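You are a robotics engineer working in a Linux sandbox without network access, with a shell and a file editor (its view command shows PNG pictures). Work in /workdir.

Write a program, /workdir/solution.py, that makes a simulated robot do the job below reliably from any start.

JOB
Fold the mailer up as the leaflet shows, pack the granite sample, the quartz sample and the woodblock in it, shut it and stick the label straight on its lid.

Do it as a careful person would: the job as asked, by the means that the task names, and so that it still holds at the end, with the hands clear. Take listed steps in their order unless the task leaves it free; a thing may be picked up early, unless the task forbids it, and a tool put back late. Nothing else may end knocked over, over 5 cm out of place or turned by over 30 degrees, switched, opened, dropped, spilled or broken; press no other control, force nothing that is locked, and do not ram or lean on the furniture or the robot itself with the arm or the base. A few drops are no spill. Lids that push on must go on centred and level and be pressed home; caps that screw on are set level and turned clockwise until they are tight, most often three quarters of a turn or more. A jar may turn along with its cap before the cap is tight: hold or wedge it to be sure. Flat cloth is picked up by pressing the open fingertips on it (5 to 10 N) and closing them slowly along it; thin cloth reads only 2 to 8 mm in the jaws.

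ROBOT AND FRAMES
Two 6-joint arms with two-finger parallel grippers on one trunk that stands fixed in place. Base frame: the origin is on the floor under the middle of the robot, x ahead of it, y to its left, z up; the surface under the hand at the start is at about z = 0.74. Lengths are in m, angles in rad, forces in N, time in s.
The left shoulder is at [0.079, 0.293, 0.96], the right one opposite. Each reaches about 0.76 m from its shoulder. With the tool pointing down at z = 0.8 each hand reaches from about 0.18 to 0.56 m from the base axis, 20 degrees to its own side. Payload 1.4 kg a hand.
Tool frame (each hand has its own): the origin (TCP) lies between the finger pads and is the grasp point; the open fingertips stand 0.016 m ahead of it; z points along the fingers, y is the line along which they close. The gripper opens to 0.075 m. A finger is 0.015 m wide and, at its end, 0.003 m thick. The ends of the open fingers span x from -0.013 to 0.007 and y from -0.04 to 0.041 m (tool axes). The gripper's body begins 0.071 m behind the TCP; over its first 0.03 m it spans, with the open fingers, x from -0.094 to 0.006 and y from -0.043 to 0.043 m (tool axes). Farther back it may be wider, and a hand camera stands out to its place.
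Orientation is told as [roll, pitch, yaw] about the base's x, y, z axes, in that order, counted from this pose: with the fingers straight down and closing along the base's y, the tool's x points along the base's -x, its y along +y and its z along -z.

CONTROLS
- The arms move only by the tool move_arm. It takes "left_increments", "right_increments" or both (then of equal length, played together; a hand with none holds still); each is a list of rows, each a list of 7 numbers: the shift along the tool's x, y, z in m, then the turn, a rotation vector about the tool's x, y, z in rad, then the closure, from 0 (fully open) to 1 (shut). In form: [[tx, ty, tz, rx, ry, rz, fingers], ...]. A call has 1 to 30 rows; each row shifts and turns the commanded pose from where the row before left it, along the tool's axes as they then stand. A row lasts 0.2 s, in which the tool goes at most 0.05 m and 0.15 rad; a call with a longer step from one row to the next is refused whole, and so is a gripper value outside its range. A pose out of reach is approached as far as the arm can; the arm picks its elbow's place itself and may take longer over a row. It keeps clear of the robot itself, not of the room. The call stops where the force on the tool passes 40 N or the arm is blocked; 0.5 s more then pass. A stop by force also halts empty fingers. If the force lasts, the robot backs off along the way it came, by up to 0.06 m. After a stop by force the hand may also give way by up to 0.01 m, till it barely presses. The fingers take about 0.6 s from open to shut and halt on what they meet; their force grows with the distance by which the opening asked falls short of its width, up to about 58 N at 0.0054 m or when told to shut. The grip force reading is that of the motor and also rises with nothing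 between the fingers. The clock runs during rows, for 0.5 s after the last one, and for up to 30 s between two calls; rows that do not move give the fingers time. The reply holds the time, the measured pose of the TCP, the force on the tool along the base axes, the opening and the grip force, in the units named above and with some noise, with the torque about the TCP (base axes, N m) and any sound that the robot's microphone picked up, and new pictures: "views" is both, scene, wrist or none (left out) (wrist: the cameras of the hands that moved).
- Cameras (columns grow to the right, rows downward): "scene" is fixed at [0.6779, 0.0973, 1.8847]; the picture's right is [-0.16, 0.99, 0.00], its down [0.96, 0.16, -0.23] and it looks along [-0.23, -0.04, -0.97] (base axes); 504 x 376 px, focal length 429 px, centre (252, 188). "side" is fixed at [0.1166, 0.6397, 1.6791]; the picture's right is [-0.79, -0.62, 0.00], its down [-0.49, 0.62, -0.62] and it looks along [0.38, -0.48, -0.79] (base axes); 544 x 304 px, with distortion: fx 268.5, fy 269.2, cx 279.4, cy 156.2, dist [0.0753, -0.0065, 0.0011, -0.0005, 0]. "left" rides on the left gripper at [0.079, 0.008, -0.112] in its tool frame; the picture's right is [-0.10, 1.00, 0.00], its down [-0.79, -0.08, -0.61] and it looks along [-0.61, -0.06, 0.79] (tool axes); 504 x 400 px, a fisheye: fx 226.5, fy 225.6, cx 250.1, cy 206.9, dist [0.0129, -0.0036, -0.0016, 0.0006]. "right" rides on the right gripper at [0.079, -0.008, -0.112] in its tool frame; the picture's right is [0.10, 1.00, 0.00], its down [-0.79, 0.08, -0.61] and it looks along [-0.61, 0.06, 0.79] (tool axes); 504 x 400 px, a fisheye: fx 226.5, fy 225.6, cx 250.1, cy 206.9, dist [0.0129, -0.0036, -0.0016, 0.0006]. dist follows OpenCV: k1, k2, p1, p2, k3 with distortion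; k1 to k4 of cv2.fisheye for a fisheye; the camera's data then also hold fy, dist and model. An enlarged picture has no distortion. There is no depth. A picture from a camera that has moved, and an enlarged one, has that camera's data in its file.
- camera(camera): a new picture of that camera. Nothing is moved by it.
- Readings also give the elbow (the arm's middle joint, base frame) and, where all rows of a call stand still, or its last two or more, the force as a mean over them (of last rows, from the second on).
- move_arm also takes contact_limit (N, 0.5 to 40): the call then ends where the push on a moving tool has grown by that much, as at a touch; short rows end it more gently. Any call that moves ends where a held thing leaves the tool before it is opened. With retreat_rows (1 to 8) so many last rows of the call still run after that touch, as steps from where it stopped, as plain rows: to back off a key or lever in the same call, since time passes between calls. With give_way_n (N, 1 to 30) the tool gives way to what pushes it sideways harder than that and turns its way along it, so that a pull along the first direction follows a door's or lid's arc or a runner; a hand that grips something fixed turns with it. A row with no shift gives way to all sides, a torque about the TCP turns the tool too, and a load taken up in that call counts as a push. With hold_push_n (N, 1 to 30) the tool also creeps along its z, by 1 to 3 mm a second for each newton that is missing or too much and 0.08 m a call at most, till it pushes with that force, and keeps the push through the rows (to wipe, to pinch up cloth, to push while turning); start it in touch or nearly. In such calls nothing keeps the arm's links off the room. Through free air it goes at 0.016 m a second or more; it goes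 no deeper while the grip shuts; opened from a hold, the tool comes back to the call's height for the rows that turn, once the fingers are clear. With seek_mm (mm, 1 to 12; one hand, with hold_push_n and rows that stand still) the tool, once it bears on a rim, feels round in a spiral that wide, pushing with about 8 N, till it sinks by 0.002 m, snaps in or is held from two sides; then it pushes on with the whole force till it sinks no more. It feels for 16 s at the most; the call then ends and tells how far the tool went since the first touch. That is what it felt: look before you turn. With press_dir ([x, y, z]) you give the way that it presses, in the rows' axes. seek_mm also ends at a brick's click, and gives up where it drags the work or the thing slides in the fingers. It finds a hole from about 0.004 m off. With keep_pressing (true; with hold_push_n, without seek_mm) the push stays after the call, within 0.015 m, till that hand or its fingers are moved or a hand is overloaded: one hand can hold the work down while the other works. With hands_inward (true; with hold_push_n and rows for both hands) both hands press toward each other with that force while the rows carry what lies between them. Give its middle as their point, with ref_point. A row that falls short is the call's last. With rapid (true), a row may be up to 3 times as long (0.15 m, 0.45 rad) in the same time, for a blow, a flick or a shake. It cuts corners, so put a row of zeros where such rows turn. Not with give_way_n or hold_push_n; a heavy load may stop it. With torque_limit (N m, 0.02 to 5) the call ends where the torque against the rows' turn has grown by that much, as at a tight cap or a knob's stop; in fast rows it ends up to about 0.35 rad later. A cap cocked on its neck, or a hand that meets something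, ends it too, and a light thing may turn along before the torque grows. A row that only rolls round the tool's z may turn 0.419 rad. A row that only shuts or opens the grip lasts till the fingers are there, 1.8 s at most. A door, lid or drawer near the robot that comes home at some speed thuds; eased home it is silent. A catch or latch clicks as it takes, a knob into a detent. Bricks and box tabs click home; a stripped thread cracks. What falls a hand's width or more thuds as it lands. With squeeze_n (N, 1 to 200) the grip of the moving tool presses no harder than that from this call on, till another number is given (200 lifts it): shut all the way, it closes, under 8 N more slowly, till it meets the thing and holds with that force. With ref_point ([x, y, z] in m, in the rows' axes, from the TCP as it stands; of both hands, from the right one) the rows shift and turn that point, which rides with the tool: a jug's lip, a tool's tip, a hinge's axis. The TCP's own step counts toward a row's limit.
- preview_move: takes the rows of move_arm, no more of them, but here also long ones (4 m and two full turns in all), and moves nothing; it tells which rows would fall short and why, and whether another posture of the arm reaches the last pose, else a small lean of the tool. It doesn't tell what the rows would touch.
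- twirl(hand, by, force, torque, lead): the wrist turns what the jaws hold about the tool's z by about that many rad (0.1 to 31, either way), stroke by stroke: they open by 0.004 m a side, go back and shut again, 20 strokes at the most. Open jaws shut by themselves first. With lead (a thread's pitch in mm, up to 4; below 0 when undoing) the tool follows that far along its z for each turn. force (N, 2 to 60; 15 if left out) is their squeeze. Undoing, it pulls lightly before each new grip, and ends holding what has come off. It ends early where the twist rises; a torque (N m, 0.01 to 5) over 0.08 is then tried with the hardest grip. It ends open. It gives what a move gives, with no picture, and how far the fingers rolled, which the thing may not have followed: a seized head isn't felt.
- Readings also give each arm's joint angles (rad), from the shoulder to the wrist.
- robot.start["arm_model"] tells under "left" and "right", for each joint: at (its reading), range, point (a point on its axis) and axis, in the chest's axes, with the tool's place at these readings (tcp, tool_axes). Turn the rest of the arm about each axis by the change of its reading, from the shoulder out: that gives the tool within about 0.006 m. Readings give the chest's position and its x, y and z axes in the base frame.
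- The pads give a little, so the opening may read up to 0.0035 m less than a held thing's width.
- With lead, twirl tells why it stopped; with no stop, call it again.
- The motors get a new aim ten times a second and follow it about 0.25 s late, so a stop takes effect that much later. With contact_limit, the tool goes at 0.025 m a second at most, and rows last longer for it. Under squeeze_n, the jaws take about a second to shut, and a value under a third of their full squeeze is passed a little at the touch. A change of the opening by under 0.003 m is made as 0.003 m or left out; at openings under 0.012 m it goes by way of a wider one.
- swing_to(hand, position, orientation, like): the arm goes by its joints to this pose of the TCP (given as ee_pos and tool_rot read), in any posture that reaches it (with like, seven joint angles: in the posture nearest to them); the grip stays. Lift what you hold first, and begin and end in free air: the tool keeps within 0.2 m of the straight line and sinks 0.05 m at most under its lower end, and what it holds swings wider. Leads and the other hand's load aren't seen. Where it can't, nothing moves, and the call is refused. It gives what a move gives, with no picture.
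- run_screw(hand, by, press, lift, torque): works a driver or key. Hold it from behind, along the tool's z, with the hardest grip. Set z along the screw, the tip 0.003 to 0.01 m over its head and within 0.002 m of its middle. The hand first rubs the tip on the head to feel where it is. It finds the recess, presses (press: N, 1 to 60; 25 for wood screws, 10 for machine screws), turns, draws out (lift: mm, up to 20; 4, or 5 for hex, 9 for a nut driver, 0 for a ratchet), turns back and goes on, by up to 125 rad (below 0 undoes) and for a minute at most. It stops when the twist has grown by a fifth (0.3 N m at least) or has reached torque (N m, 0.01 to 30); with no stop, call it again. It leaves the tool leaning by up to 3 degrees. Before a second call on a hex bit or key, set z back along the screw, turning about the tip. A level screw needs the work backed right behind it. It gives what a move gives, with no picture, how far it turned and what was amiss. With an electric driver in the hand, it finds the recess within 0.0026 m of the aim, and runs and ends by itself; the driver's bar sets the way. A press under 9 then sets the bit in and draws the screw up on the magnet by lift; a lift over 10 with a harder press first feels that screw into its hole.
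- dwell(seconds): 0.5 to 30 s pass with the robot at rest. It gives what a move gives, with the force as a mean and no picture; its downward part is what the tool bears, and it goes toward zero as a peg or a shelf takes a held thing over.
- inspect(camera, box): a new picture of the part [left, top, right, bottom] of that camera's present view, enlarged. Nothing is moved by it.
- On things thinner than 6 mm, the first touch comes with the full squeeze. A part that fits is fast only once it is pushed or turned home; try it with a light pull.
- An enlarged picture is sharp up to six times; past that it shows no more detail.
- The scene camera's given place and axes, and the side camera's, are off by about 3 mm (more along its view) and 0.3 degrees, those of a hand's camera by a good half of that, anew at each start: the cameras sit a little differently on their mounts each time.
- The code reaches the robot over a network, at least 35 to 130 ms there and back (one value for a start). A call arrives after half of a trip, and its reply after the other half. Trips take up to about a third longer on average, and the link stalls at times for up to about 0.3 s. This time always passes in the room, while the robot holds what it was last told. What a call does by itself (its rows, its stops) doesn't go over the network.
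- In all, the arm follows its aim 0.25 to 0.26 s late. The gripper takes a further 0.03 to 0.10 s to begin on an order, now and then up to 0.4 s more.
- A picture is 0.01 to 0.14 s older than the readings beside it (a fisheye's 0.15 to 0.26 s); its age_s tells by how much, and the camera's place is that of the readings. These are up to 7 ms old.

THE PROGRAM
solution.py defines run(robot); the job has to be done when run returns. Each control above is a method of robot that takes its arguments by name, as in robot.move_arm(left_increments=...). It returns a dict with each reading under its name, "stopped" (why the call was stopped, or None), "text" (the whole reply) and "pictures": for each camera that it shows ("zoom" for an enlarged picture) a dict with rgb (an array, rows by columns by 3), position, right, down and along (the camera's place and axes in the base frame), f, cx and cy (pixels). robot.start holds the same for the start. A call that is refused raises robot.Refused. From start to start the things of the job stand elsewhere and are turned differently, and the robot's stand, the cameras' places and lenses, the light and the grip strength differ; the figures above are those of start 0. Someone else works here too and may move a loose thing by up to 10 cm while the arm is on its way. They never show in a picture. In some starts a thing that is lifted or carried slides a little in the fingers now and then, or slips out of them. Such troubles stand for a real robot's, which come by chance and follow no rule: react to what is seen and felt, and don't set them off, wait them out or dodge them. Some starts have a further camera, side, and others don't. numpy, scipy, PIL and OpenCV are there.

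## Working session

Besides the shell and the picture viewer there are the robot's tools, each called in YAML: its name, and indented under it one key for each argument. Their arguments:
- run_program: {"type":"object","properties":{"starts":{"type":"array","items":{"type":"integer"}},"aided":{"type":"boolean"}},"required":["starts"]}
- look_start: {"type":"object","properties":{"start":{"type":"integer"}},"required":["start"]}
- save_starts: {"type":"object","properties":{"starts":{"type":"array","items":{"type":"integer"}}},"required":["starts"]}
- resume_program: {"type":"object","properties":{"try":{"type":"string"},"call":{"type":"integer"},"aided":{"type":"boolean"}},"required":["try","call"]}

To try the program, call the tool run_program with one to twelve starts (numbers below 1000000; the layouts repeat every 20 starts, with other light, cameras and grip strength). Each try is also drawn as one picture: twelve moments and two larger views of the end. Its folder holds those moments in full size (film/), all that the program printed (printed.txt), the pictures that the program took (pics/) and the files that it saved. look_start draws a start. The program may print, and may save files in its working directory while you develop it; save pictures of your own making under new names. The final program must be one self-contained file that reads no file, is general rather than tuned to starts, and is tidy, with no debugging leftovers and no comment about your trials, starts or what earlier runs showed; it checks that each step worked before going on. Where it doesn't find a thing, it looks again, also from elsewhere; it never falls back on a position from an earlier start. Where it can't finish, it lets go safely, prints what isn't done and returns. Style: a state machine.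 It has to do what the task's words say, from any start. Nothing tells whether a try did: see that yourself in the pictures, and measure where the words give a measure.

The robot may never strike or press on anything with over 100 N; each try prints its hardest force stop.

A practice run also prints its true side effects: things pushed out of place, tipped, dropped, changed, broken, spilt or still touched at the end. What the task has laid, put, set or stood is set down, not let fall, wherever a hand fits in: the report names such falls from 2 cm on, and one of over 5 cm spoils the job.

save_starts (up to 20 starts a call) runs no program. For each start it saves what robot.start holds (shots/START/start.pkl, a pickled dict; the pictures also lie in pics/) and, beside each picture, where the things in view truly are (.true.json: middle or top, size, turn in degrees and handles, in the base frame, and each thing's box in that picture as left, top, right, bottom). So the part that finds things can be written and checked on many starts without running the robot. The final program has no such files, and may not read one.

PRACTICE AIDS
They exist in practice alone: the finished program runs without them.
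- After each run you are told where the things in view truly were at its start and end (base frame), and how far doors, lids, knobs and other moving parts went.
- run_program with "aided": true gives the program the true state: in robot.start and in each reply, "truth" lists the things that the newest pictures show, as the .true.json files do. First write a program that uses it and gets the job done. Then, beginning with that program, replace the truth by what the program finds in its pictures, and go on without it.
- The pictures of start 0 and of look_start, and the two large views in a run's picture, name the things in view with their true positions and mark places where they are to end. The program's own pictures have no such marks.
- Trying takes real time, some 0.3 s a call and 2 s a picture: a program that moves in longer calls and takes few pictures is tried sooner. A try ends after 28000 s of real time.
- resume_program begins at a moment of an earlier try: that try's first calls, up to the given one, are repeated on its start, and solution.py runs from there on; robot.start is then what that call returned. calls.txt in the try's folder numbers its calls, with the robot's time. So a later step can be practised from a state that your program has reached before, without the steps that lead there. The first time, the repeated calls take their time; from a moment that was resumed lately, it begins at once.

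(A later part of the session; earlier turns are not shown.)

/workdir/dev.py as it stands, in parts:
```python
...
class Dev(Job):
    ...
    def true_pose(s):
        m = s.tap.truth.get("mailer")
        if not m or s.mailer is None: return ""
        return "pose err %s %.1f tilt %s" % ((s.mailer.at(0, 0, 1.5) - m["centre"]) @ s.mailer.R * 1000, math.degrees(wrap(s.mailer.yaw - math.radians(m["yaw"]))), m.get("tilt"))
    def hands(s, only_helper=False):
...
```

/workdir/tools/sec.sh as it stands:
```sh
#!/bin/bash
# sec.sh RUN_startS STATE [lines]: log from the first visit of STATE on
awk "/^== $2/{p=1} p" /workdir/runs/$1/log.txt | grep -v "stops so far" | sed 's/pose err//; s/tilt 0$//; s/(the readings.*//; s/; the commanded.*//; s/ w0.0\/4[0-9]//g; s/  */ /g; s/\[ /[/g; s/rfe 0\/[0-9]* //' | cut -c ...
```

run_program:
  starts: [40,41,42,43,44,45,46,48,49,51]
  aided: true

```text
start 40: the program ran to its end; ended at 333 s after 194 calls; force stops 3, the hardest at 40 N; side effects: none; picture: runs/058_start40/film.png
truly, at the start (base frame, m): mailer middle [0.404, 0.047, 0.741], turned -116.0 degrees; granite sample middle [0.302, 0.351, 0.749], turned 43.0 degrees; mailer inside top [0.407, 0.045, 0.743], turned -116.0 degrees; quartz sample middle [0.417, 0.337, 0.749], turned 120.0 degrees; woodblock middle [0.51, -0.247, 0.749], turned -13.0 degrees; label middle [0.694, -0.269, 0.815], turned -117.0 degrees; mailer front wall middle [0.323, 0.086, 0.741], turned to 0.0 degrees (shut 90.0, open 0.0); mailer left front ear middle [0.379, 0.199, 0.741], turned to -0.0 degrees (shut 90.0, open 0.0); mailer left outer wall middle [0.463, 0.168, 0.741], turned to -0.0 degrees (shut 90.0, open 0.0); mailer right front ear middle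 [0.268, -0.027, 0.741], turned to -0.0 degrees (shut 90.0, open 0.0); mailer left wall top middle [0.478, 0.199, 0.741], turned to 0.0 degrees (shut 90.0, open 0.0); mailer left inner wall middle [0.493, 0.23, 0.741], turned to 0.0 degrees (shut 90.0, open 0.0); mailer right outer wall middle [0.344, -0.075, 0.741], turned to -0.0 degrees (shut 90.0, open 0.0); mailer back wall middle [0.485, 0.007, 0.741], turned to -0.0 degrees (shut 90.0, open 0.0); mailer right inner wall middle [0.314, -0.137, 0.741], turned to 0.0 degrees (shut 90.0, open 0.0); mailer left back ear middle [0.539, 0.121, 0.741], turned to 0.0 degrees (shut 90.0, open 0.0)
truly, at the end (base frame, m): mailer middle [0.402, 0.039, 0.742], turned -88.0 degrees; granite sample middle [0.302, 0.351, 0.749], turned 43.0 degrees; mailer inside top [0.406, 0.039, 0.743], turned -88.0 degrees; quartz sample middle [0.441, 0.352, 0.749], turned 119.0 degrees; woodblock middle [0.51, -0.247, 0.749], turned -13.0 degrees; label middle [0.694, -0.269, 0.815], turned -117.0 degrees; mailer left outer wall middle [0.398, 0.174, 0.741], turned to -0.0 degrees (shut 90.0, open 0.0); mailer left wall top middle [0.397, 0.209, 0.742], turned to 0.4 degrees (shut 90.0, open 0.0); mailer right outer wall middle [0.405, -0.096, 0.741], turned to -0.0 degrees (shut 90.0, open 0.0); mailer right wall top middle [0.406, -0.131, 0.742], turned to 0.9 degrees (shut 90.0, open 0.0); mailer left inner wall middle [0.396, 0.243, 0.742], turned to -0.0 degrees (shut 90.0, open 0.0); mailer left back ear middle [0.487, 0.168, 0.742], turned to 0.1 degrees (shut 90.0, open 0.0); mailer right inner wall middle [0.407, -0.165, 0.742], turned to -0.0 degrees (shut 90.0, open 0.0); mailer right front ear middle [0.319, -0.089, 0.756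], turned to 14.0 degrees (shut 90.0, open 0.0); mailer right back ear middle [0.494, -0.084, 0.742], turned to 0.1 degrees (shut 90.0, open 0.0); mailer left front ear middle [0.31, 0.163, 0.75], turned to 0.1 degrees (shut 90.0, open 0.0)
truly, parts that move: mailer front wall turns from 90 (shut) to 0 (open) degrees: 0 at the start, -0.1 to 38.6 on the way, 17 at the end; mailer left front ear turns from 90 (shut) to 0 (open) degrees: -0 at the start, -0 to 0.2 on the way, 0.1 at the end; mailer left outer wall turns from 90 (shut) to 0 (open) degrees: -0 at the start, -0 to 0.1 on the way, -0 at the end; mailer right front ear turns from 90 (shut) to 0 (open) degrees: -0 at the start, -0 to 34.2 on the way, 14 at the end; mailer left wall top turns from 90 (shut) to 0 (open) degrees: 0 at the start, 0 to 0.5 on the way, 0.4 at the end; mailer left inner wall turns from 90 (shut) to 0 (open) degrees: 0 at the start, 0 to 0 on the way, -0 at the end; mailer right outer wall turns from 90 (shut) to 0 (open) degrees: -0 at the start, -0.1 to 0.2 on the way, -0 at the end; mailer back wall turns from 90 (shut) to 0 (open) degrees: -0 at the start, -0 to -0 on the way, 0 at the end
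raise_front: a move was stopped on its way
raise_front: a move was stopped on its way
raise_front: a move was stopped on its way
Not done: the job stops at the step raise_front.

start 41: the program ran to its end; ended at 300 s after 162 calls; force stops 0; side effects: none; picture: runs/058_start41/film.png
truly, at the start (base frame, m): mailer middle [0.349, 0.118, 0.741], turned -74.0 degrees; granite sample middle [0.378, 0.472, 0.749], turned 8.0 degrees; mailer inside top [0.353, 0.119, 0.743], turned -74.0 degrees; quartz sample middle [0.514, 0.456, 0.749], turned 43.0 degrees; woodblock middle [0.255, -0.219, 0.749], turned 59.0 degrees; label middle [0.393, -0.308, 0.815], turned -99.0 degrees; mailer right front ear middle [0.298, -0.028, 0.741], turned to -0.0 degrees (shut 90.0, open 0.0); mailer front wall middle [0.262, 0.093, 0.741], turned to 0.0 degrees (shut 90.0, open 0.0); mailer left outer wall middle [0.312, 0.248, 0.741], turned to -0.0 degrees (shut 90.0, open 0.0); mailer left back ear middle [0.4, 0.264, 0.741], turned to 0.0 degrees (shut 90.0, open 0.0); mailer left wall top middle [0.302, 0.281, 0.741], turned to 0.0 degrees (shut 90.0, open 0.0); mailer right outer wall middle [0.386, -0.012, 0.741], turned to -0.0 degrees (shut 90.0, open 0.0); mailer left inner wall middle [0.293, 0.314, 0.741], turned to 0.0 degrees (shut 90.0, open 0.0); mailer right wall top middle [0.395, -0.046, 0.741], turned to 0.0 degrees (shut 90.0, open 0.0); mailer right inner wall middle [0.405, -0.079, 0.741], turned to 0.0 degrees (shut 90.0, open 0.0); mailer left front ear middle [0.229, 0.215, 0.741], turned to -0.0 degrees (shut 90.0, open 0.0)
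truly, at the end (base frame, m): mailer middle [0.4, 0.082, 0.742], turned -96.0 degrees; granite sample middle [0.378, 0.472, 0.749], turned 8.0 degrees; mailer inside top [0.404, 0.082, 0.743], turned -96.0 degrees; quartz sample middle [0.514, 0.456, 0.749], turned 43.0 degrees; woodblock middle [0.255, -0.219, 0.749], turned 59.0 degrees; label middle [0.393, -0.308, 0.815], turned -99.0 degrees; label feeder middle [0.435, -0.315, 0.777], turned -99.0 degrees; mailer left front ear middle [0.34, 0.215, 0.768], turned to -0.1 degrees (shut 90.0, open 0.0); mailer left inner wall middle [0.42, 0.286, 0.742], turned to -0.1 degrees (shut 90.0, open 0.0); mailer left wall top middle [0.417, 0.251, 0.742], turned to -0.1 degrees (shut 90.0, open 0.0); mailer left outer wall middle [0.414, 0.217, 0.742], turned to 0.4 degrees (shut 90.0, open 0.0); mailer front wall middle [0.327, 0.09, 0.769], turned to 61.7 degrees (shut 90.0, open 0.0); mailer right inner wall middle [0.38, -0.121, 0.742], turned to -0.1 degrees (shut 90.0, open 0.0); mailer left back ear middle [0.501, 0.199, 0.742], turned to 0.8 degrees (shut 90.0, open 0.0)
truly, parts that move: mailer right front ear turns from 90 (shut) to 0 (open) degrees: -0 at the start, -0 to 30.3 on the way, 8.6 at the end; mailer front wall turns from 90 (shut) to 0 (open) degrees: 0 at the start, 0 to 114 on the way, 61.7 at the end; mailer left outer wall turns from 90 (shut) to 0 (open) degrees: -0 at the start, -0 to 0.8 on the way, 0.4 at the end; mailer left back ear turns from 90 (shut) to 0 (open) degrees: 0 at the start, 0 to 0.9 on the way, 0.8 at the end; mailer left wall top turns from 90 (shut) to 0 (open) degrees: 0 at the start, -0.1 to 0 on the way, -0.1 at the end; mailer right outer wall turns from 90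 (shut) to 0 (open) degrees: -0 at the start, -1.8 to 0.1 on the way, 0 at the end; mailer left inner wall turns from 90 (shut) to 0 (open) degrees: 0 at the start, -0.1 to 0 on the way, -0.1 at the end; mailer right wall top turns from 90 (shut) to 0 (open) degrees: 0 at the start, 0 to 2.1 on the way, 1.1 at the end
front_wall: the front panel is folded by 58 degrees only
front_wall: the front panel is folded by 57 degrees only
front_wall: the front panel is folded by 59 degrees only
Not done: the job stops at the step front_wall.

start 42: the program ran to its end; ended at 204 s after 117 calls; force stops 0; side effects: none; picture: runs/058_start42/film.png
truly, at the start (base frame, m): mailer middle [0.415, 0.061, 0.741], turned -70.0 degrees; granite sample middle [0.54, 0.474, 0.749], turned 45.0 degrees; mailer inside top [0.418, 0.063, 0.743], turned -70.0 degrees; quartz sample middle [0.612, 0.324, 0.749], turned 15.0 degrees; woodblock middle [0.342, -0.261, 0.749], turned -23.0 degrees; label middle [0.596, -0.253, 0.815], turned -88.0 degrees; mailer right front ear middle [0.373, -0.088, 0.741], turned to -0.0 degrees (shut 90.0, open 0.0); mailer front wall middle [0.33, 0.031, 0.741], turned to 0.0 degrees (shut 90.0, open 0.0); mailer right outer wall middle [0.46, -0.066, 0.741], turned to -0.0 degrees (shut 90.0, open 0.0); mailer right wall top middle [0.472, -0.099, 0.741], turned to 0.0 degrees (shut 90.0, open 0.0); mailer right inner wall middle [0.484, -0.131, 0.741], turned to 0.0 degrees (shut 90.0, open 0.0); mailer right back ear middle [0.541, -0.027, 0.741], turned to 0.0 degrees (shut 90.0, open 0.0); mailer left front ear middle [0.288, 0.15, 0.741], turned to -0.0 degrees (shut 90.0, open 0.0); mailer back wall middle [0.5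, 0.092, 0.741], turned to -0.0 degrees (shut 90.0, open 0.0); mailer left outer wall middle [0.369, 0.188, 0.741], turned to -0.0 degrees (shut 90.0, open 0.0); mailer left inner wall middle [0.345, 0.253, 0.741], turned to 0.0 degrees (shut 90.0, open 0.0)
truly, at the end (base frame, m): mailer middle [0.395, 0.055, 0.741], turned -87.0 degrees; granite sample middle [0.54, 0.474, 0.749], turned 45.0 degrees; mailer inside top [0.399, 0.055, 0.743], turned -87.0 degrees; quartz sample middle [0.612, 0.324, 0.749], turned 15.0 degrees; woodblock middle [0.342, -0.261, 0.749], turned -23.0 degrees; label middle [0.596, -0.253, 0.815], turned -88.0 degrees; mailer left inner wall middle [0.385, 0.259, 0.742], turned to -0.0 degrees (shut 90.0, open 0.0); mailer left wall top middle [0.387, 0.224, 0.742], turned to -0.0 degrees (shut 90.0, open 0.0); mailer left front ear middle [0.3, 0.176, 0.743], turned to 0.1 degrees (shut 90.0, open 0.0); mailer left outer wall middle [0.389, 0.19, 0.742], turned to 0.1 degrees (shut 90.0, open 0.0); mailer right inner wall middle [0.405, -0.149, 0.742], turned to 0.0 degrees (shut 90.0, open 0.0); mailer left back ear middle [0.478, 0.185, 0.742], turned to 0.0 degrees (shut 90.0, open 0.0)
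truly, parts that move: mailer right front ear turns from 90 (shut) to 0 (open) degrees: -0 at the start, -0 to 30.8 on the way, 10.4 at the end; mailer front wall turns from 90 (shut) to 0 (open) degrees: 0 at the start, 0 to 5.8 on the way, 3 at the end; mailer right outer wall turns from 90 (shut) to 0 (open) degrees: -0 at the start, -0 to 0.1 on the way, 0.1 at the end; mailer right wall top turns from 90 (shut) to 0 (open) degrees: 0 at the start, 0 to 0.8 on the way, 0.7 at the end; mailer right inner wall turns from 90 (shut) to 0 (open) degrees: 0 at the start, 0 to 0 on the way, 0 at the end; mailer right back ear turns from 90 (shut) to 0 (open) degrees: 0 at the start, 0 to 0 on the way, 0 at the end; mailer left front ear turns from 90 (shut) to 0 (open) degrees: -0 at the start, -0 to 0.1 on the way, 0.1 at the end; mailer back wall turns from 90 (shut) to 0 (open) degrees: -0 at the start, -0 to -0 on the way, 0 at the end
start_front: the front panel is folded by 0 degrees only
start_front: the front panel is folded by 1 degrees only
start_front: the front panel is folded by 3 degrees only
Not done: the job stops at the step start_front.

start 43: the program ran to its end; ended at 263 s after 136 calls; force stops 0; side effects: none; picture: runs/058_start43/film.png
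truly, at the start (base frame, m): mailer middle [0.454, -0.037, 0.741], turned -106.0 degrees; granite sample middle [0.538, 0.384, 0.749], turned -96.0 degrees; mailer inside top [0.458, -0.038, 0.743], turned -106.0 degrees; quartz sample middle [0.627, 0.218, 0.749], turned 64.0 degrees; woodblock middle [0.433, -0.449, 0.749], turned -84.0 degrees; label middle [0.567, -0.387, 0.815], turned -88.0 degrees; mailer right front ear middle [0.334, -0.133, 0.741], turned to -0.0 degrees (shut 90.0, open 0.0); mailer right wall top middle [0.407, -0.2, 0.741], turned to 0.0 degrees (shut 90.0, open 0.0); mailer right inner wall middle [0.398, -0.233, 0.741], turned to 0.0 degrees (shut 90.0, open 0.0); mailer right outer wall middle [0.417, -0.167, 0.741], turned to -0.0 degrees (shut 90.0, open 0.0); mailer right back ear middle [0.505, -0.183, 0.741], turned to 0.0 degrees (shut 90.0, open 0.0); mailer front wall middle [0.368, -0.012, 0.741], turned to 0.0 degrees (shut 90.0, open 0.0); mailer back wall middle [0.541, -0.062, 0.741], turned to -0.0 degrees (shut 90.0, open 0.0); mailer right lid wing middle [0.595, -0.198, 0.741], turned to 0.0 degrees (shut 90.0, open 0.0); mailer lid middle [0.627, -0.087, 0.741], turned to -0.0 degrees (shut 90.0, open 0.0); mailer left front ear middle [0.404, 0.109, 0.741], turned to -0.0 degrees (shut 90.0, open 0.0)
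truly, at the end (base frame, m): mailer middle [0.404, 0.05, 0.741], turned -88.0 degrees; granite sample middle [0.538, 0.384, 0.749], turned -96.0 degrees; mailer inside top [0.408, 0.05, 0.743], turned -88.0 degrees; quartz sample middle [0.609, 0.24, 0.749], turned 64.0 degrees; woodblock middle [0.433, -0.449, 0.749], turned -84.0 degrees; label middle [0.567, -0.387, 0.815], turned -88.0 degrees; mailer left inner wall middle [0.396, 0.254, 0.742], turned to -0.1 degrees (shut 90.0, open 0.0); mailer left front ear middle [0.326, 0.173, 0.768], turned to -0.1 degrees (shut 90.0, open 0.0); mailer left wall top middle [0.397, 0.22, 0.742], turned to 0.2 degrees (shut 90.0, open 0.0); mailer left outer wall middle [0.398, 0.185, 0.742], turned to 0.1 degrees (shut 90.0, open 0.0); mailer right inner wall middle [0.413, -0.154, 0.742], turned to -0.1 degrees (shut 90.0, open 0.0); mailer right front ear middle [0.336, -0.079, 0.768], turned to -0.0 degrees (shut 90.0, open 0.0); mailer left back ear middle [0.488, 0.18, 0.742], turned to 0.3 degrees (shut 90.0, open 0.0); label feeder middle [0.61, -0.385, 0.777], turned -88.0 degrees; mailer right wall top middle [0.411, -0.12, 0.742], turned to 0.4 degrees (shut 90.0, open 0.0)
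truly, parts that move: mailer right front ear turns from 90 (shut) to 0 (open) degrees: -0 at the start, -0 to 0.1 on the way, -0 at the end; mailer right wall top turns from 90 (shut) to 0 (open) degrees: 0 at the start, 0 to 0.8 on the way, 0.4 at the end; mailer right inner wall turns from 90 (shut) to 0 (open) degrees: 0 at the start, -0.1 to 0 on the way, -0.1 at the end; mailer right outer wall turns from 90 (shut) to 0 (open) degrees: -0 at the start, -0 to 0.2 on the way, 0.1 at the end; mailer right back ear turns from 90 (shut) to 0 (open) degrees: 0 at the start, 0 to 0.3 on the way, 0.3 at the end; mailer front wall turns from 90 (shut) to 0 (open) degrees: 0 at the start, 0 to 110.5 on the way, 61.8 at the end; mailer back wall turns from 90 (shut) to 0 (open) degrees: -0 at the start, -0 to -0 on the way, 0 at the end; mailer right lid wing turns from 90 (shut) to 0 (open) degrees: 0 at the start, 0 to 0 on the way, 0 at the end
front_wall: the front panel is folded by 59 degrees only
front_wall: the front panel is folded by 57 degrees only
front_wall: the front panel is folded by 58 degrees only
Not done: the job stops at the step front_wall.

start 44: the program ran to its end; ended at 250 s after 146 calls; force stops 4, the hardest at 40 N; side effects: none; picture: runs/058_start44/film.png
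truly, at the start (base frame, m): mailer middle [0.474, -0.094, 0.741], turned 31.0 degrees; granite sample middle [0.406, 0.335, 0.749], turned 153.0 degrees; mailer inside top [0.472, -0.091, 0.743], turned 31.0 degrees; quartz sample middle [0.504, 0.324, 0.749], turned -141.0 degrees; woodblock middle [0.451, -0.375, 0.749], turned 160.0 degrees; label middle [0.636, -0.391, 0.815], turned -65.0 degrees; mailer left outer wall middle [0.358, -0.164, 0.741], turned to -0.0 degrees (shut 90.0, open 0.0); mailer left wall top middle [0.329, -0.182, 0.741], turned to -0.0 degrees (shut 90.0, open 0.0); mailer left inner wall middle [0.299, -0.2, 0.741], turned to -0.0 degrees (shut 90.0, open 0.0); mailer left front ear middle [0.412, -0.236, 0.741], turned to -0.0 degrees (shut 90.0, open 0.0); mailer left back ear middle [0.32, -0.083, 0.741], turned to 0.0 degrees (shut 90.0, open 0.0); mailer front wall middle [0.521, -0.171, 0.741], turned to 0.0 degrees (shut 90.0, open 0.0); mailer back wall middle [0.427, -0.017, 0.741], turned to -0.0 degrees (shut 90.0, open 0.0); mailer left lid wing middle [0.282, 0.0, 0.741], turned to 0.0 degrees (shut 90.0, open 0.0); mailer lid middle [0.381, 0.059, 0.741], turned to -0.0 degrees (shut 90.0, open 0.0); mailer right outer wall middle [0.59, -0.024, 0.741], turned to -0.0 degrees (shut 90.0, open 0.0)
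truly, at the end (base frame, m): mailer middle [0.394, 0.011, 0.742], turned -88.0 degrees; granite sample middle [0.406, 0.335, 0.749], turned 153.0 degrees; mailer inside top [0.398, 0.011, 0.743], turned -88.0 degrees; quartz sample middle [0.504, 0.324, 0.749], turned -141.0 degrees; woodblock middle [0.451, -0.375, 0.749], turned 160.0 degrees; label middle [0.636, -0.391, 0.815], turned -65.0 degrees; mailer left outer wall middle [0.39, 0.146, 0.741], turned to -0.0 degrees (shut 90.0, open 0.0); mailer left wall top middle [0.389, 0.181, 0.742], turned to 0.4 degrees (shut 90.0, open 0.0); mailer right outer wall middle [0.397, -0.124, 0.741], turned to -0.0 degrees (shut 90.0, open 0.0); mailer right wall top middle [0.398, -0.159, 0.742], turned to 0.9 degrees (shut 90.0, open 0.0); mailer left inner wall middle [0.388, 0.215, 0.742], turned to -0.1 degrees (shut 90.0, open 0.0); mailer left back ear middle [0.479, 0.14, 0.742], turned to 0.7 degrees (shut 90.0, open 0.0); mailer right inner wall middle [0.399, -0.193, 0.742], turned to -0.0 degrees (shut 90.0, open 0.0); mailer right front ear middle [0.309, -0.117, 0.751], turned to 0.4 degrees (shut 90.0, open 0.0); mailer left front ear middle [0.303, 0.135, 0.751], turned to 0.4 degrees (shut 90.0, open 0.0); mailer right back ear middle [0.486, -0.112, 0.742], turned to 0.3 degrees (shut 90.0, open 0.0)
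truly, parts that move: mailer left outer wall turns from 90 (shut) to 0 (open) degrees: -0 at the start, -0.1 to 0.5 on the way, -0 at the end; mailer left wall top turns from 90 (shut) to 0 (open) degrees: -0 at the start, -0 to 0.8 on the way, 0.4 at the end; mailer left inner wall turns from 90 (shut) to 0 (open) degrees: -0 at the start, -0.1 to -0 on the way, -0.1 at the end; mailer left front ear turns from 90 (shut) to 0 (open) degrees: -0 at the start, -0 to 0.4 on the way, 0.4 at the end; mailer left back ear turns from 90 (shut) to 0 (open) degrees: 0 at the start, 0 to 0.8 on the way, 0.7 at the end; mailer front wall turns from 90 (shut) to 0 (open) degrees: 0 at the start, 0 to 19 on the way, 18 at the end; mailer back wall turns from 90 (shut) to 0 (open) degrees: -0 at the start, -0 to 0.8 on the way, 0 at the end; mailer left lid wing turns from 90 (shut) to 0 (open) degrees: 0 at the start, 0 to 0.6 on the way, 0.6 at the end
raise_front: a move was stopped on its way
raise_front: a move was stopped on its way
raise_front: a move was stopped on its way
Not done: the job stops at the step raise_front.

start 45: the program ran to its end; ended at 273 s after 156 calls; force stops 3, the hardest at 40 N; side effects: none; picture: runs/058_start45/film.png
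truly, at the start (base frame, m): mailer middle [0.36, 0.131, 0.741], turned -118.0 degrees; granite sample middle [0.37, 0.403, 0.749], turned 160.0 degrees; mailer inside top [0.364, 0.129, 0.743], turned -118.0 degrees; quartz sample middle [0.504, 0.367, 0.749], turned -61.0 degrees; woodblock middle [0.355, -0.211, 0.749], turned 49.0 degrees; label middle [0.621, -0.227, 0.815], turned -105.0 degrees; mailer right inner wall middle [0.265, -0.05, 0.741], turned to 0.0 degrees (shut 90.0, open 0.0); mailer right wall top middle [0.281, -0.019, 0.741], turned to 0.0 degrees (shut 90.0, open 0.0); mailer right back ear middle [0.381, -0.022, 0.741], turned to 0.0 degrees (shut 90.0, open 0.0); mailer right outer wall middle [0.297, 0.011, 0.741], turned to 0.0 degrees (shut 90.0, open 0.0); mailer right lid wing middle [0.466, -0.055, 0.741], turned to 0.0 degrees (shut 90.0, open 0.0); mailer front wall middle [0.28, 0.173, 0.741], turned to -0.0 degrees (shut 90.0, open 0.0); mailer right front ear middle [0.223, 0.061, 0.741], turned to -0.0 degrees (shut 90.0, open 0.0); mailer back wall middle [0.44, 0.089, 0.741], turned to -0.0 degrees (shut 90.0, open 0.0); mailer left front ear middle [0.34, 0.284, 0.741], turned to -0.0 degrees (shut 90.0, open 0.0); mailer left outer wall middle [0.423, 0.251, 0.741], turned to 0.0 degrees (shut 90.0, open 0.0)
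truly, at the end (base frame, m): mailer middle [0.398, 0.048, 0.742], turned -89.0 degrees; granite sample middle [0.37, 0.403, 0.749], turned 160.0 degrees; mailer inside top [0.402, 0.049, 0.743], turned -89.0 degrees; quartz sample middle [0.56, 0.381, 0.749], turned -61.0 degrees; woodblock middle [0.329, -0.225, 0.749], turned 49.0 degrees; label middle [0.621, -0.227, 0.815], turned -105.0 degrees; mailer left outer wall middle [0.395, 0.183, 0.742], turned to 0.0 degrees (shut 90.0, open 0.0); mailer left wall top middle [0.394, 0.218, 0.742], turned to 0.4 degrees (shut 90.0, open 0.0); mailer right outer wall middle [0.4, -0.087, 0.742], turned to -0.0 degrees (shut 90.0, open 0.0); mailer right wall top middle [0.401, -0.121, 0.742], turned to 0.7 degrees (shut 90.0, open 0.0); mailer left inner wall middle [0.393, 0.253, 0.742], turned to -0.0 degrees (shut 90.0, open 0.0); mailer right inner wall middle [0.402, -0.156, 0.742], turned to -0.0 degrees (shut 90.0, open 0.0); mailer left back ear middle [0.484, 0.176, 0.742], turned to 0.2 degrees (shut 90.0, open 0.0); mailer right front ear middle [0.314, -0.079, 0.756], turned to 14.0 degrees (shut 90.0, open 0.0); mailer right back ear middle [0.489, -0.076, 0.742], turned to 0.1 degrees (shut 90.0, open 0.0); mailer left front ear middle [0.307, 0.173, 0.75], turned to 0.4 degrees (shut 90.0, open 0.0)
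truly, parts that move: mailer right inner wall turns from 90 (shut) to 0 (open) degrees: 0 at the start, 0 to 0 on the way, -0 at the end; mailer right wall top turns from 90 (shut) to 0 (open) degrees: 0 at the start, 0 to 0.8 on the way, 0.7 at the end; mailer right back ear turns from 90 (shut) to 0 (open) degrees: 0 at the start, 0 to 0.1 on the way, 0.1 at the end; mailer right outer wall turns from 90 (shut) to 0 (open) degrees: 0 at the start, 0 to 0.1 on the way, -0 at the end; mailer right lid wing turns from 90 (shut) to 0 (open) degrees: 0 at the start, 0 to 0 on the way, 0 at the end; mailer front wall turns from 90 (shut) to 0 (open) degrees: -0 at the start, -0 to 37.9 on the way, 15.8 at the end; mailer right front ear turns from 90 (shut) to 0 (open) degrees: -0 at the start, -0 to 34.3 on the way, 14 at the end; mailer back wall turns from 90 (shut) to 0 (open) degrees: -0 at the start, -0 to -0 on the way, -0 at the end
raise_front: a move was stopped on its way
raise_front: a move was stopped on its way
raise_front: a move was stopped on its way
Not done: the job stops at the step raise_front.

start 46: the program ran to its end; ended at 513 s after 289 calls; force stops 0; side effects: none; picture: runs/058_start46/film.png
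truly, at the start (base frame, m): mailer middle [0.49, -0.028, 0.741], turned 14.0 degrees; granite sample middle [0.292, 0.241, 0.749], turned 67.0 degrees; mailer inside top [0.489, -0.024, 0.743], turned 14.0 degrees; quartz sample middle [0.397, 0.41, 0.749], turned 116.0 degrees; woodblock middle [0.268, -0.184, 0.749], turned 28.0 degrees; label middle [0.44, -0.254, 0.815], turned -98.0 degrees; mailer left lid wing middle [0.334, 0.118, 0.741], turned to 0.0 degrees (shut 90.0, open 0.0); mailer left back ear middle [0.346, 0.027, 0.741], turned to 0.0 degrees (shut 90.0, open 0.0); mailer lid middle [0.446, 0.146, 0.741], turned to -0.0 degrees (shut 90.0, open 0.0); mailer tuck flap middle [0.425, 0.228, 0.741], turned to -0.0 degrees (shut 90.0, open 0.0); mailer back wall middle [0.468, 0.06, 0.741], turned to -0.0 degrees (shut 90.0, open 0.0); mailer left inner wall middle [0.292, -0.078, 0.741], turned to 0.0 degrees (shut 90.0, open 0.0); mailer left outer wall middle [0.359, -0.061, 0.741], turned to -0.0 degrees (shut 90.0, open 0.0); mailer left wall top middle [0.325, -0.07, 0.741], turned to 0.0 degrees (shut 90.0, open 0.0); mailer left front ear middle [0.389, -0.146, 0.741], turned to -0.0 degrees (shut 90.0, open 0.0); mailer right lid wing middle [0.558, 0.174, 0.741], turned to 0.0 degrees (shut 90.0, open 0.0)
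truly, at the end (base frame, m): mailer middle [0.377, 0.112, 0.741], turned -94.0 degrees; granite sample middle [0.291, 0.414, 0.749], turned 68.0 degrees; mailer inside top [0.381, 0.112, 0.743], turned -94.0 degrees; quartz sample middle [0.412, 0.433, 0.749], turned 116.0 degrees; woodblock middle [0.268, -0.184, 0.749], turned 28.0 degrees; label middle [0.44, -0.254, 0.815], turned -98.0 degrees; mailer left front ear middle [0.312, 0.243, 0.768], turned to 0.3 degrees (shut 90.0, open 0.0); mailer left inner wall middle [0.391, 0.316, 0.743], turned to -0.1 degrees (shut 90.0, open 0.0); mailer left wall top middle [0.389, 0.282, 0.742], turned to 0.3 degrees (shut 90.0, open 0.0); mailer left outer wall middle [0.386, 0.247, 0.742], turned to 0.6 degrees (shut 90.0, open 0.0); label feeder middle [0.483, -0.26, 0.777], turned -98.0 degrees; mailer front wall middle [0.302, 0.118, 0.768], turned to 59.3 degrees (shut 90.0, open 0.0); mailer left back ear middle [0.475, 0.232, 0.742], turned to 0.6 degrees (shut 90.0, open 0.0)
truly, parts that move: mailer left lid wing turns from 90 (shut) to 0 (open) degrees: 0 at the start, 0 to 0.7 on the way, 0.7 at the end; mailer left back ear turns from 90 (shut) to 0 (open) degrees: 0 at the start, 0 to 0.9 on the way, 0.6 at the end; mailer lid turns from 90 (shut) to 0 (open) degrees: -0 at the start, -0.1 to 0.2 on the way, -0 at the end; mailer tuck flap turns from 90 (shut) to 0 (open) degrees: -0 at the start, -0 to 0.3 on the way, 0.3 at the end; mailer back wall turns from 90 (shut) to 0 (open) degrees: -0 at the start, -0 to 0.1 on the way, 0 at the end; mailer left inner wall turns from 90 (shut) to 0 (open) degrees: 0 at the start, -0.1 to 0 on the way, -0.1 at the end; mailer left outer wall turns from 90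 (shut) to 0 (open) degrees: -0 at the start, -0 to 0.8 on the way, 0.6 at the end; mailer left wall top turns from 90 (shut) to 0 (open) degrees: 0 at the start, 0 to 0.9 on the way, 0.3 at the end
to_middle: a move was stopped on its way
start_front: the front panel is folded by 1 degrees only
front_wall: the front panel is folded by 52 degrees only
front_wall: the front panel is folded by 55 degrees only
front_wall: the front panel is folded by 56 degrees only
Not done: the job stops at the step front_wall.

start 48: the program ran to its end; ended at 246 s after 146 calls; force stops 3, the hardest at 40 N; side effects: none; picture: runs/058_start48/film.png
truly, at the start (base frame, m): mailer middle [0.34, 0.088, 0.741], turned -82.0 degrees; granite sample middle [0.36, 0.367, 0.749], turned 77.0 degrees; mailer inside top [0.344, 0.089, 0.743], turned -82.0 degrees; quartz sample middle [0.473, 0.328, 0.749], turned -34.0 degrees; woodblock middle [0.359, -0.371, 0.749], turned 57.0 degrees; label middle [0.478, -0.317, 0.815], turned -82.0 degrees; mailer right inner wall middle [0.368, -0.114, 0.741], turned to 0.0 degrees (shut 90.0, open 0.0); mailer right wall top middle [0.363, -0.08, 0.741], turned to 0.0 degrees (shut 90.0, open 0.0); mailer right front ear middle [0.269, -0.049, 0.741], turned to -0.0 degrees (shut 90.0, open 0.0); mailer right outer wall middle [0.359, -0.046, 0.741], turned to -0.0 degrees (shut 90.0, open 0.0); mailer left front ear middle [0.234, 0.201, 0.741], turned to -0.0 degrees (shut 90.0, open 0.0); mailer left outer wall middle [0.321, 0.222, 0.741], turned to -0.0 degrees (shut 90.0, open 0.0); mailer front wall middle [0.25, 0.076, 0.741], turned to -0.0 degrees (shut 90.0, open 0.0); mailer left wall top middle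 [0.316, 0.256, 0.741], turned to 0.0 degrees (shut 90.0, open 0.0); mailer left back ear middle [0.41, 0.226, 0.741], turned to 0.0 degrees (shut 90.0, open 0.0); mailer left inner wall middle [0.311, 0.29, 0.741], turned to 0.0 degrees (shut 90.0, open 0.0)
truly, at the end (base frame, m): mailer middle [0.397, 0.068, 0.741], turned -90.0 degrees; granite sample middle [0.36, 0.367, 0.749], turned 77.0 degrees; mailer inside top [0.401, 0.068, 0.743], turned -90.0 degrees; quartz sample middle [0.484, 0.35, 0.749], turned -35.0 degrees; woodblock middle [0.359, -0.371, 0.749], turned 57.0 degrees; label middle [0.478, -0.317, 0.815], turned -82.0 degrees; mailer left outer wall middle [0.396, 0.203, 0.742], turned to 0.0 degrees (shut 90.0, open 0.0); mailer right outer wall middle [0.398, -0.067, 0.741], turned to -0.0 degrees (shut 90.0, open 0.0); mailer left wall top middle [0.396, 0.238, 0.742], turned to 0.7 degrees (shut 90.0, open 0.0); mailer right wall top middle [0.399, -0.101, 0.742], turned to 0.8 degrees (shut 90.0, open 0.0); mailer left inner wall middle [0.396, 0.273, 0.742], turned to 0.0 degrees (shut 90.0, open 0.0); mailer right inner wall middle [0.399, -0.136, 0.742], turned to -0.0 degrees (shut 90.0, open 0.0); mailer right front ear middle [0.312, -0.058, 0.755], turned to 12.8 degrees (shut 90.0, open 0.0); mailer left back ear middle [0.485, 0.195, 0.742], turned to 0.3 degrees (shut 90.0, open 0.0); mailer right back ear middle [0.488, -0.057, 0.742], turned to 0.1 degrees (shut 90.0, open 0.0); mailer left front ear middle [0.308, 0.194, 0.75], turned to 0.1 degrees (shut 90.0, open 0.0)
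truly, parts that move: mailer right inner wall turns from 90 (shut) to 0 (open) degrees: 0 at the start, 0 to 0 on the way, -0 at the end; mailer right wall top turns from 90 (shut) to 0 (open) degrees: 0 at the start, 0 to 1.1 on the way, 0.8 at the end; mailer right front ear turns from 90 (shut) to 0 (open) degrees: -0 at the start, -0 to 33.4 on the way, 12.8 at the end; mailer right outer wall turns from 90 (shut) to 0 (open) degrees: -0 at the start, -0 to 0.1 on the way, -0 at the end; mailer left front ear turns from 90 (shut) to 0 (open) degrees: -0 at the start, -0 to 0.1 on the way, 0.1 at the end; mailer left outer wall turns from 90 (shut) to 0 (open) degrees: -0 at the start, -0.1 to 0.2 on the way, 0 at the end; mailer front wall turns from 90 (shut) to 0 (open) degrees: -0 at the start, -0 to 37.4 on the way, 15.6 at the end; mailer left wall top turns from 90 (shut) to 0 (open) degrees: 0 at the start, 0 to 1.2 on the way, 0.7 at the end
raise_front: a move was stopped on its way
raise_front: a move was stopped on its way
raise_front: a move was stopped on its way
Not done: the job stops at the step raise_front.

start 49: the program ran to its end; ended at 264 s after 156 calls; force stops 4, the hardest at 40 N; side effects: none; picture: runs/058_start49/film.png
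truly, at the start (base frame, m): mailer middle [0.451, 0.098, 0.741], turned -47.0 degrees; granite sample middle [0.338, 0.438, 0.749], turned -150.0 degrees; mailer inside top [0.454, 0.101, 0.743], turned -47.0 degrees; quartz sample middle [0.46, 0.427, 0.749], turned 153.0 degrees; woodblock middle [0.455, -0.282, 0.749], turned 39.0 degrees; label middle [0.532, -0.187, 0.815], turned -95.0 degrees; mailer left outer wall middle [0.36, 0.197, 0.741], turned to -0.0 degrees (shut 90.0, open 0.0); mailer left wall top middle [0.336, 0.223, 0.741], turned to 0.0 degrees (shut 90.0, open 0.0); mailer left inner wall middle [0.313, 0.248, 0.741], turned to 0.0 degrees (shut 90.0, open 0.0); mailer left front ear middle [0.3, 0.13, 0.741], turned to -0.0 degrees (shut 90.0, open 0.0); mailer left back ear middle [0.431, 0.251, 0.741], turned to 0.0 degrees (shut 90.0, open 0.0); mailer front wall middle [0.385, 0.037, 0.741], turned to 0.0 degrees (shut 90.0, open 0.0); mailer right front ear middle [0.472, -0.055, 0.741], turned to -0.0 degrees (shut 90.0, open 0.0); mailer back wall middle [0.518, 0.159, 0.741], turned to -0.0 degrees (shut 90.0, open 0.0); mailer left lid wing middle [0.505, 0.305, 0.741], turned to 0.0 degrees (shut 90.0, open 0.0); mailer right outer wall middle [0.543, -0.001, 0.741], turned to -0.0 degrees (shut 90.0, open 0.0)
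truly, at the end (base frame, m): mailer middle [0.405, 0.118, 0.741], turned -87.0 degrees; granite sample middle [0.338, 0.438, 0.749], turned -150.0 degrees; mailer inside top [0.409, 0.118, 0.743], turned -87.0 degrees; quartz sample middle [0.46, 0.427, 0.749], turned 153.0 degrees; woodblock middle [0.455, -0.282, 0.749], turned 39.0 degrees; label middle [0.532, -0.187, 0.815], turned -95.0 degrees; mailer left inner wall middle [0.393, 0.322, 0.742], turned to -0.1 degrees (shut 90.0, open 0.0); mailer left front ear middle [0.309, 0.239, 0.747], turned to 0.3 degrees (shut 90.0, open 0.0); mailer left wall top middle [0.395, 0.288, 0.742], turned to 0.3 degrees (shut 90.0, open 0.0); mailer left outer wall middle [0.397, 0.253, 0.742], turned to 0.1 degrees (shut 90.0, open 0.0); mailer left back ear middle [0.487, 0.249, 0.742], turned to 0.4 degrees (shut 90.0, open 0.0); mailer front wall middle [0.315, 0.113, 0.747], turned to 11.0 degrees (shut 90.0, open 0.0)
truly, parts that move: mailer left outer wall turns from 90 (shut) to 0 (open) degrees: -0 at the start, -0.1 to 0.4 on the way, 0.1 at the end; mailer left wall top turns from 90 (shut) to 0 (open) degrees: 0 at the start, 0 to 0.7 on the way, 0.3 at the end; mailer left inner wall turns from 90 (shut) to 0 (open) degrees: 0 at the start, -0.1 to 0 on the way, -0.1 at the end; mailer left front ear turns from 90 (shut) to 0 (open) degrees: -0 at the start, -0 to 0.3 on the way, 0.3 at the end; mailer left back ear turns from 90 (shut) to 0 (open) degrees: 0 at the start, 0 to 0.4 on the way, 0.4 at the end; mailer front wall turns from 90 (shut) to 0 (open) degrees: 0 at the start, 0 to 30.3 on the way, 11 at the end; mailer right front ear turns from 90 (shut) to 0 (open) degrees: -0 at the start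, -0 to 37.4 on the way, 16.8 at the end; mailer back wall turns from 90 (shut) to 0 (open) degrees: -0 at the start, -0 to 0.1 on the way, 0 at the end
start_front: a move was stopped on its way
raise_front: a move was stopped on its way
raise_front: a move was stopped on its way
raise_front: a move was stopped on its way
Not done: the job stops at the step raise_front.

start 51: the program ran to its end; ended at 307 s after 164 calls; force stops 0; side effects: none; picture: runs/058_start51/film.png
truly, at the start (base frame, m): mailer middle [0.448, 0.02, 0.741], turned -151.0 degrees; granite sample middle [0.585, 0.385, 0.749], turned 67.0 degrees; mailer inside top [0.45, 0.016, 0.743], turned -151.0 degrees; quartz sample middle [0.432, 0.405, 0.749], turned -141.0 degrees; woodblock middle [0.369, -0.315, 0.749], turned 72.0 degrees; label middle [0.478, -0.414, 0.815], turned -81.0 degrees; mailer right inner wall middle [0.269, -0.079, 0.741], turned to 0.0 degrees (shut 90.0, open 0.0); mailer right wall top middle [0.299, -0.062, 0.741], turned to -0.0 degrees (shut 90.0, open 0.0); mailer right outer wall middle [0.33, -0.045, 0.741], turned to -0.0 degrees (shut 90.0, open 0.0); mailer right back ear middle [0.38, -0.119, 0.741], turned to 0.0 degrees (shut 90.0, open 0.0); mailer right front ear middle [0.294, 0.037, 0.741], turned to -0.0 degrees (shut 90.0, open 0.0); mailer front wall middle [0.405, 0.099, 0.741], turned to 0.0 degrees (shut 90.0, open 0.0); mailer right lid wing middle [0.434, -0.194, 0.741], turned to 0.0 degrees (shut 90.0, open 0.0); mailer left front ear middle [0.516, 0.159, 0.741], turned to -0.0 degrees (shut 90.0, open 0.0); mailer back wall middle [0.492, -0.06, 0.741], turned to -0.0 degrees (shut 90.0, open 0.0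); mailer lid middle [0.534, -0.138, 0.741], turned to -0.0 degrees (shut 90.0, open 0.0)
truly, at the end (base frame, m): mailer middle [0.399, 0.05, 0.741], turned -89.0 degrees; granite sample middle [0.585, 0.385, 0.749], turned 67.0 degrees; mailer inside top [0.403, 0.05, 0.743], turned -89.0 degrees; quartz sample middle [0.432, 0.405, 0.749], turned -141.0 degrees; woodblock middle [0.369, -0.315, 0.749], turned 72.0 degrees; label middle [0.478, -0.414, 0.815], turned -81.0 degrees; mailer left inner wall middle [0.396, 0.254, 0.742], turned to -0.1 degrees (shut 90.0, open 0.0); mailer left front ear middle [0.323, 0.175, 0.768], turned to -0.1 degrees (shut 90.0, open 0.0); label feeder middle [0.52, -0.408, 0.777], turned -81.0 degrees; mailer left wall top middle [0.396, 0.22, 0.742], turned to -0.1 degrees (shut 90.0, open 0.0); mailer left outer wall middle [0.397, 0.185, 0.742], turned to 0.4 degrees (shut 90.0, open 0.0); mailer right inner wall middle [0.402, -0.154, 0.742], turned to -0.0 degrees (shut 90.0, open 0.0); mailer right front ear middle [0.331, -0.077, 0.77], turned to 9.2 degrees (shut 90.0, open 0.0); mailer right wall top middle [0.401, -0.12, 0.742], turned to 1.2 degrees (shut 90.0, open 0.0); mailer left back ear middle [0.486, 0.177, 0.742], turned to 0.9 degrees (shut 90.0, open 0.0)
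truly, parts that move: mailer right inner wall turns from 90 (shut) to 0 (open) degrees: 0 at the start, 0 to 0 on the way, -0 at the end; mailer right wall top turns from 90 (shut) to 0 (open) degrees: -0 at the start, -0 to 2.7 on the way, 1.2 at the end; mailer right outer wall turns from 90 (shut) to 0 (open) degrees: -0 at the start, -2.6 to 0.1 on the way, 0 at the end; mailer right back ear turns from 90 (shut) to 0 (open) degrees: 0 at the start, 0 to 0.4 on the way, 0.4 at the end; mailer right front ear turns from 90 (shut) to 0 (open) degrees: -0 at the start, -0 to 32.1 on the way, 9.2 at the end; mailer front wall turns from 90 (shut) to 0 (open) degrees: 0 at the start, 0 to 116.8 on the way, 61.3 at the end; mailer right lid wing turns from 90 (shut) to 0 (open) degrees: 0 at the start, 0 to 0.1 on the way, 0.1 at the end; mailer left front ear turns from 90 (shut) to 0 (open) degrees: -0 at the start, -0.1 to 0.2 on the way, -0.1 at the end
front_wall: the front panel is folded by 61 degrees only
front_wall: the front panel is folded by 61 degrees only
front_wall: the front panel is folded by 62 degrees only
Not done: the job stops at the step front_wall.
```

```bash
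cd /workdir; tools/sec.sh 058_start40 raise_front 7; echo; tools/sec.sh 058_start44 raise_front 7;  echo; tools/sec.sh 058_start43 raise_front 22; echo; tools/sec.sh 058_start42 start_front 26
```

```text
== raise_front #109 t185
 TEXT #110 stopped in row 17 (left hand): the force on the tool passed its limit at 40 N 
TROUBLE a move was stopped on its way
failed #111 t189 r [83 -96 20] d[-1 0 0] F[-1 1 0] w59.4/0 | fron=16 rfe=14 | [-3.6 -7.2 2.7] -1.9 
 look #117 None n=569 [-0.6 -1.4 1.4] 0.2 
 look #119 right n=476 [-0. 2.2 -1.4] 0.3 
slid r [137 3 5] d[4 -24 -2] F[-1 -1 -10] w0.0/39 l [-135 -5 5] d[-8 6 0] F[0 -5 -11]

== raise_front #94 t154
 look #97 right n=323 fron 1/0 [-0.1 0.6 0.7] -0.3 
hold l [10 -5 5] d[-2 0 1] F[1 0 -23]
 TEXT #99 stopped in row 27 (left hand): the force on the tool passed its limit at 40 N 
TROUBLE a move was stopped on its way
failed #100 t167 r [83 -102 30] d[1 0 0] F[2 0 0] w36.0/0 | fron=16 | [-1.9 -9.5 0.7] -3.3 
 look #106 None n=476 [1.2 0.9 1.5] 0.3 

== raise_front #63 t103
 look #66 right n=330 fron 1/0 [-1.2 0.5 0.6] -0.0 
hold l [10 -5 5] d[0 1 -2] F[0 0 -21]
caught #69 t117 r [79 -78 46] d[2 -6 -5] F[0 4 1] w33.9/2 l [10 -5 5] d[1 6 -2] F[0 -1 -19] | fron=54 | [-0.2 -4.5 1.6] -2.0 
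 look #71 right n=304 fron 25/25 [0.2 -0.1 1.8] 0.6 
== front_wall #72 t120
 look #75 right n=307 fron 25/25 [0.4 2. 0.7] 0.1 
hold l [37 30 5] d[-1 0 -2] F[-1 0 -22]
caught #78 t130 r [79 -95 36] d[-4 8 1] F[2 2 2] w39.0/1 l [37 30 5] d[-2 1 -2] F[1 -1 -20] | fron=57 | [0.4 2. 1.7] 0.1 
folded #82 t150 r [80 -16 30] d[11 22 -1] F[0 0 0] w25.7/0 l [37 30 5] d[-1 1 -2] F[0 -1 -20] | fron=63 | [0.4 2. 1.7] 0.1 
 look #84 right n=310 fron 59/62 rfe -0/-0 [-1.6 1.1 1.2] 0.5 
TROUBLE the front panel is folded by 59 degrees only
failed #86 t156 r [81 -76 96] d[0 0 1] F[0 0 0] w44.9/0 | fron=62 | [-1.6 1.1 1.2] 0.5 
 look #92 None n=553 [0.1 0.8 1.4] 0.5 
== start_front #92 t163
== raise_front #93 t165
== front_wall #94 t166
 look #97 right n=279 fron 59/62 [-1.2 1.2 1.1] 0.5 
hold l [37 30 5] d[1 0 -1] F[-1 0 -20]
caught #100 t179 r [79 -86 41] d[-1 1 -2] F[-1 1 0] w72.9/0 l [37 30 5] d[1 0 -1] F[0 -1 -20] | fron=62 | [-1.2 1.2 1.1] 0.5 
folded #104 t200 r [80 -16 30] d[12 21 -1] F[0 0 0] w26.1/0 l [37 30 5] d[1 0 -2] F[0 0 -20] | fron=63 | [-1.2 1.2 1.1] 0.5 
 look #106 right n=314 fron 57/61 rfe 0/-0 [-1.1 1.7 1.3] 0.3 

== start_front #53 t86
 look #56 right n=312 [-0.1 -0.8 -0.7] -0.5 
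hold l [10 -5 5] d[-1 4 3] F[-1 0 -23]
pried #59 t98 r [144 -80 32] d[6 -13 -2] F[-4 1 0] w39.8/2 l [10 -5 5] d[-2 4 3] F[0 0 -23] | rfe=31 | [-0.1 -0.8 0.3] -0.5 
 look #61 right n=303 rfe 10/10 [0. -0.7 0.2] -0.5 
 look #63 right n=344 rfe 9/10 [1. -0.6 1.2] -0.3 
zipped #66 t112 r [100 -118 4] d[-37 33 28] F[-1 0 0] w69.7/0 l [9 -5 4] d[-2 4 3] F[1 0 -24] | rfe=10 | [1. -0.6 1.2] -0.3 
lifted #68 t115 r [63 -103 38] d[-21 25 18] F[0 0 0] w69.7/0 l [9 -5 4] d[-2 4 3] F[0 0 -23] | rfe=10 | [1. -0.6 1.2] -0.3 
 look #70 right n=327 fron 0/0 rfe 10/10 [2.1 0.4 1.5] -0.5 
TROUBLE the front panel is folded by 0 degrees only
failed #71 t118 r [79 -134 40] d[5 -10 2] F[0 0 0] w72.8/0 l [8 -6 4] d[-2 4 3] F[1 1 -24] | rfe=10 | [2.1 0.4 1.5] -0.5 
 look #77 None n=558 [0.2 -0.2 1.4] -0.4 
== start_front #77 t128
 look #80 right n=310 [-0.9 -1.5 0.7] -0.4 
hold l [10 -5 5] d[0 3 2] F[0 0 -22]
 look #83 right n=349 rfe 9/10 [1.4 0.6 1.6] -0.4 
zipped #86 t150 r [100 -118 3] d[8 -4 3] F[-5 5 1] w69.0/3 l [8 -7 4] d[0 3 2] F[1 0 -23] | fron=3 rfe=20 | [1.4 -0.4 1.6] -0.4 
lifted #88 t153 r [107 -103 38] d[-23 27 20] F[0 0 0] w68.7/0 l [8 -7 4] d[0 2 3] F[-1 1 -23] | rfe=10 | [1.4 -0.4 1.6] -0.4 
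 look #90 right n=326 fron 1/1 rfe 10/10 [1. -1.2 1.1] -0.3 
TROUBLE the front panel is folded by 1 degrees only
failed #91 t156 r [80 -132 41] d[5 -12 0] F[-1 1 0] w74.5/0 l [8 -6 4] d[0 3 2] F[0 1 -23] | fron=1 rfe=10 | [1. -1.2 1.1] -0.3 
 look #97 None n=559 [0.3 -0.3 1.2] -0.4 
== start_front #97 t166
 look #100 right n=311 [-0.8 -1.5 0.5] -0.3 
hold l [10 -5 5] d[-1 1 2] F[1 1 -24]
 look #103 right n=349 rfe 9/10 [1.8 0.6 1.6] -0.3 
```

```bash
cd /workdir; for d in runs/056_* runs/058_*; do grep -E "^(zipped|lifted)" $d/log.txt | sed -E 's/ l \[[^|]*\|/|/; s/ w[0-9.\/]+//; s/pose err//; s/tilt.*//; s/#[0-9]+ t[0-9]+ r //; s/  +/ /g; s/\[ /[/g' | paste - - | sed -E "s/^/${d:5:3}_${d: -2} /; s/\| +\[[^]]*\] [-0-9.]+ *\t/ /; s/zipped //; s/\| +\[.*$//" | cut -c1-150; done
```

```text
056_21 [100 -118 4] d[12 -1 1] F[-6 6 0]| fron=1 rfe=22  lifted [112 -103 38] d[-5 -7 -3] F[-1 6 1]| fron=21 rfe=52 
056_22 [100 -118 2] d[11 -2 -2] F[-6 6 1]| fron=4 rfe=19  lifted [110 -103 38] d[-1 0 -3] F[-1 3 3]| fron=40 rfe=18 
056_25 [100 -118 5] d[10 0 -1] F[-5 5 1]| fron=4 rfe=21  lifted [110 -103 38] d[0 -3 -4] F[-1 5 3]| fron=35 rfe=17 
056_26 [100 -118 4] d[12 2 -1] F[-6 5 1]| fron=5 rfe=16  lifted [112 -103 38] d[-1 -3 -7] F[-2 5 2]| fron=33 rfe=22 
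056_27 [100 -118 3] d[10 2 -1] F[-6 5 0]| fron=2 rfe=21  lifted [110 -103 38] d[-1 -3 -7] F[-1 5 3]| fron=33 rfe=18 
056_32 [100 -118 5] d[13 2 0] F[-6 5 0]| fron=3 rfe=19  lifted [113 -103 38] d[-1 -3 -4] F[-1 5 2]| fron=33 rfe=17 
056_36 [100 -118 2] d[9 1 0] F[-5 5 1]| fron=4 rfe=20  lifted [109 -103 38] d[0 -2 -5] F[-3 4 3]| fron=35 rfe=18 
058_40 [100 -118 4] d[15 4 0] F[-6 5 0]| fron=5 rfe=16  lifted [115 -103 38] d[-1 2 -2] F[-3 4 3]| fron=39 rfe=18 
058_41 [100 -118 3] d[9 0 0] F[-5 5 1]| fron=4 rfe=21  lifted [108 -103 38] d[0 -4 -6] F[-3 5 2]| fron=34 rfe=17 
058_42 [100 -118 4] d[-37 33 28] F[-1 0 0]| rfe=10  lifted [63 -103 38] d[-21 25 18] F[0 0 0]| rfe=10 
058_42 [100 -118 3] d[8 -4 3] F[-5 5 1]| fron=3 rfe=20  lifted [107 -103 38] d[-23 27 20] F[0 0 0]| rfe=10 
058_42 [100 -118 3] d[7 -3 3] F[-6 4 1]| fron=6 rfe=18  lifted [107 -103 38] d[-23 26 20] F[0 0 -1]| fron=3 rfe=10 
058_45 [100 -118 4] d[12 0 -1] F[-5 5 1]| fron=3 rfe=22  lifted [112 -103 38] d[1 -1 -2] F[-4 5 2]| fron=38 rfe=22 
058_46 [100 -118 5] d[13 -2 6] F[-6 5 0]| rfe=27  lifted [113 -103 38] d[-15 24 15] F[1 -1 1]| rfe=23 
058_46 [100 -118 5] d[17 1 5] F[-5 4 0]| rfe=48  lifted [117 -103 38] d[-1 0 -1] F[-2 2 3]| fron=20 rfe=70 
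058_48 [100 -118 3] d[13 2 -1] F[-5 5 1]| fron=4 rfe=21  lifted [113 -103 38] d[-1 0 -4] F[-2 5 3]| fron=37 rfe=19 
058_49 [100 -118 3] d[11 -2 5] F[-4 4 1]| fron=4 rfe=23 rt=1  zipped [100 -118 3] d[17 1 -2] F[-7 6 0]| fron=2 rfe=24 rt=1 
058_49 lifted [117 -103 38] d[-3 -3 -7] F[-1 4 4]| fron=30 rfe=37 rt=1  
058_51 [100 -118 3] d[12 2 1] F[-6 4 1]| fron=4 rfe=16  lifted [112 -103 38] d[0 0 -2] F[-2 5 2]| fron=38 rfe=16 
```

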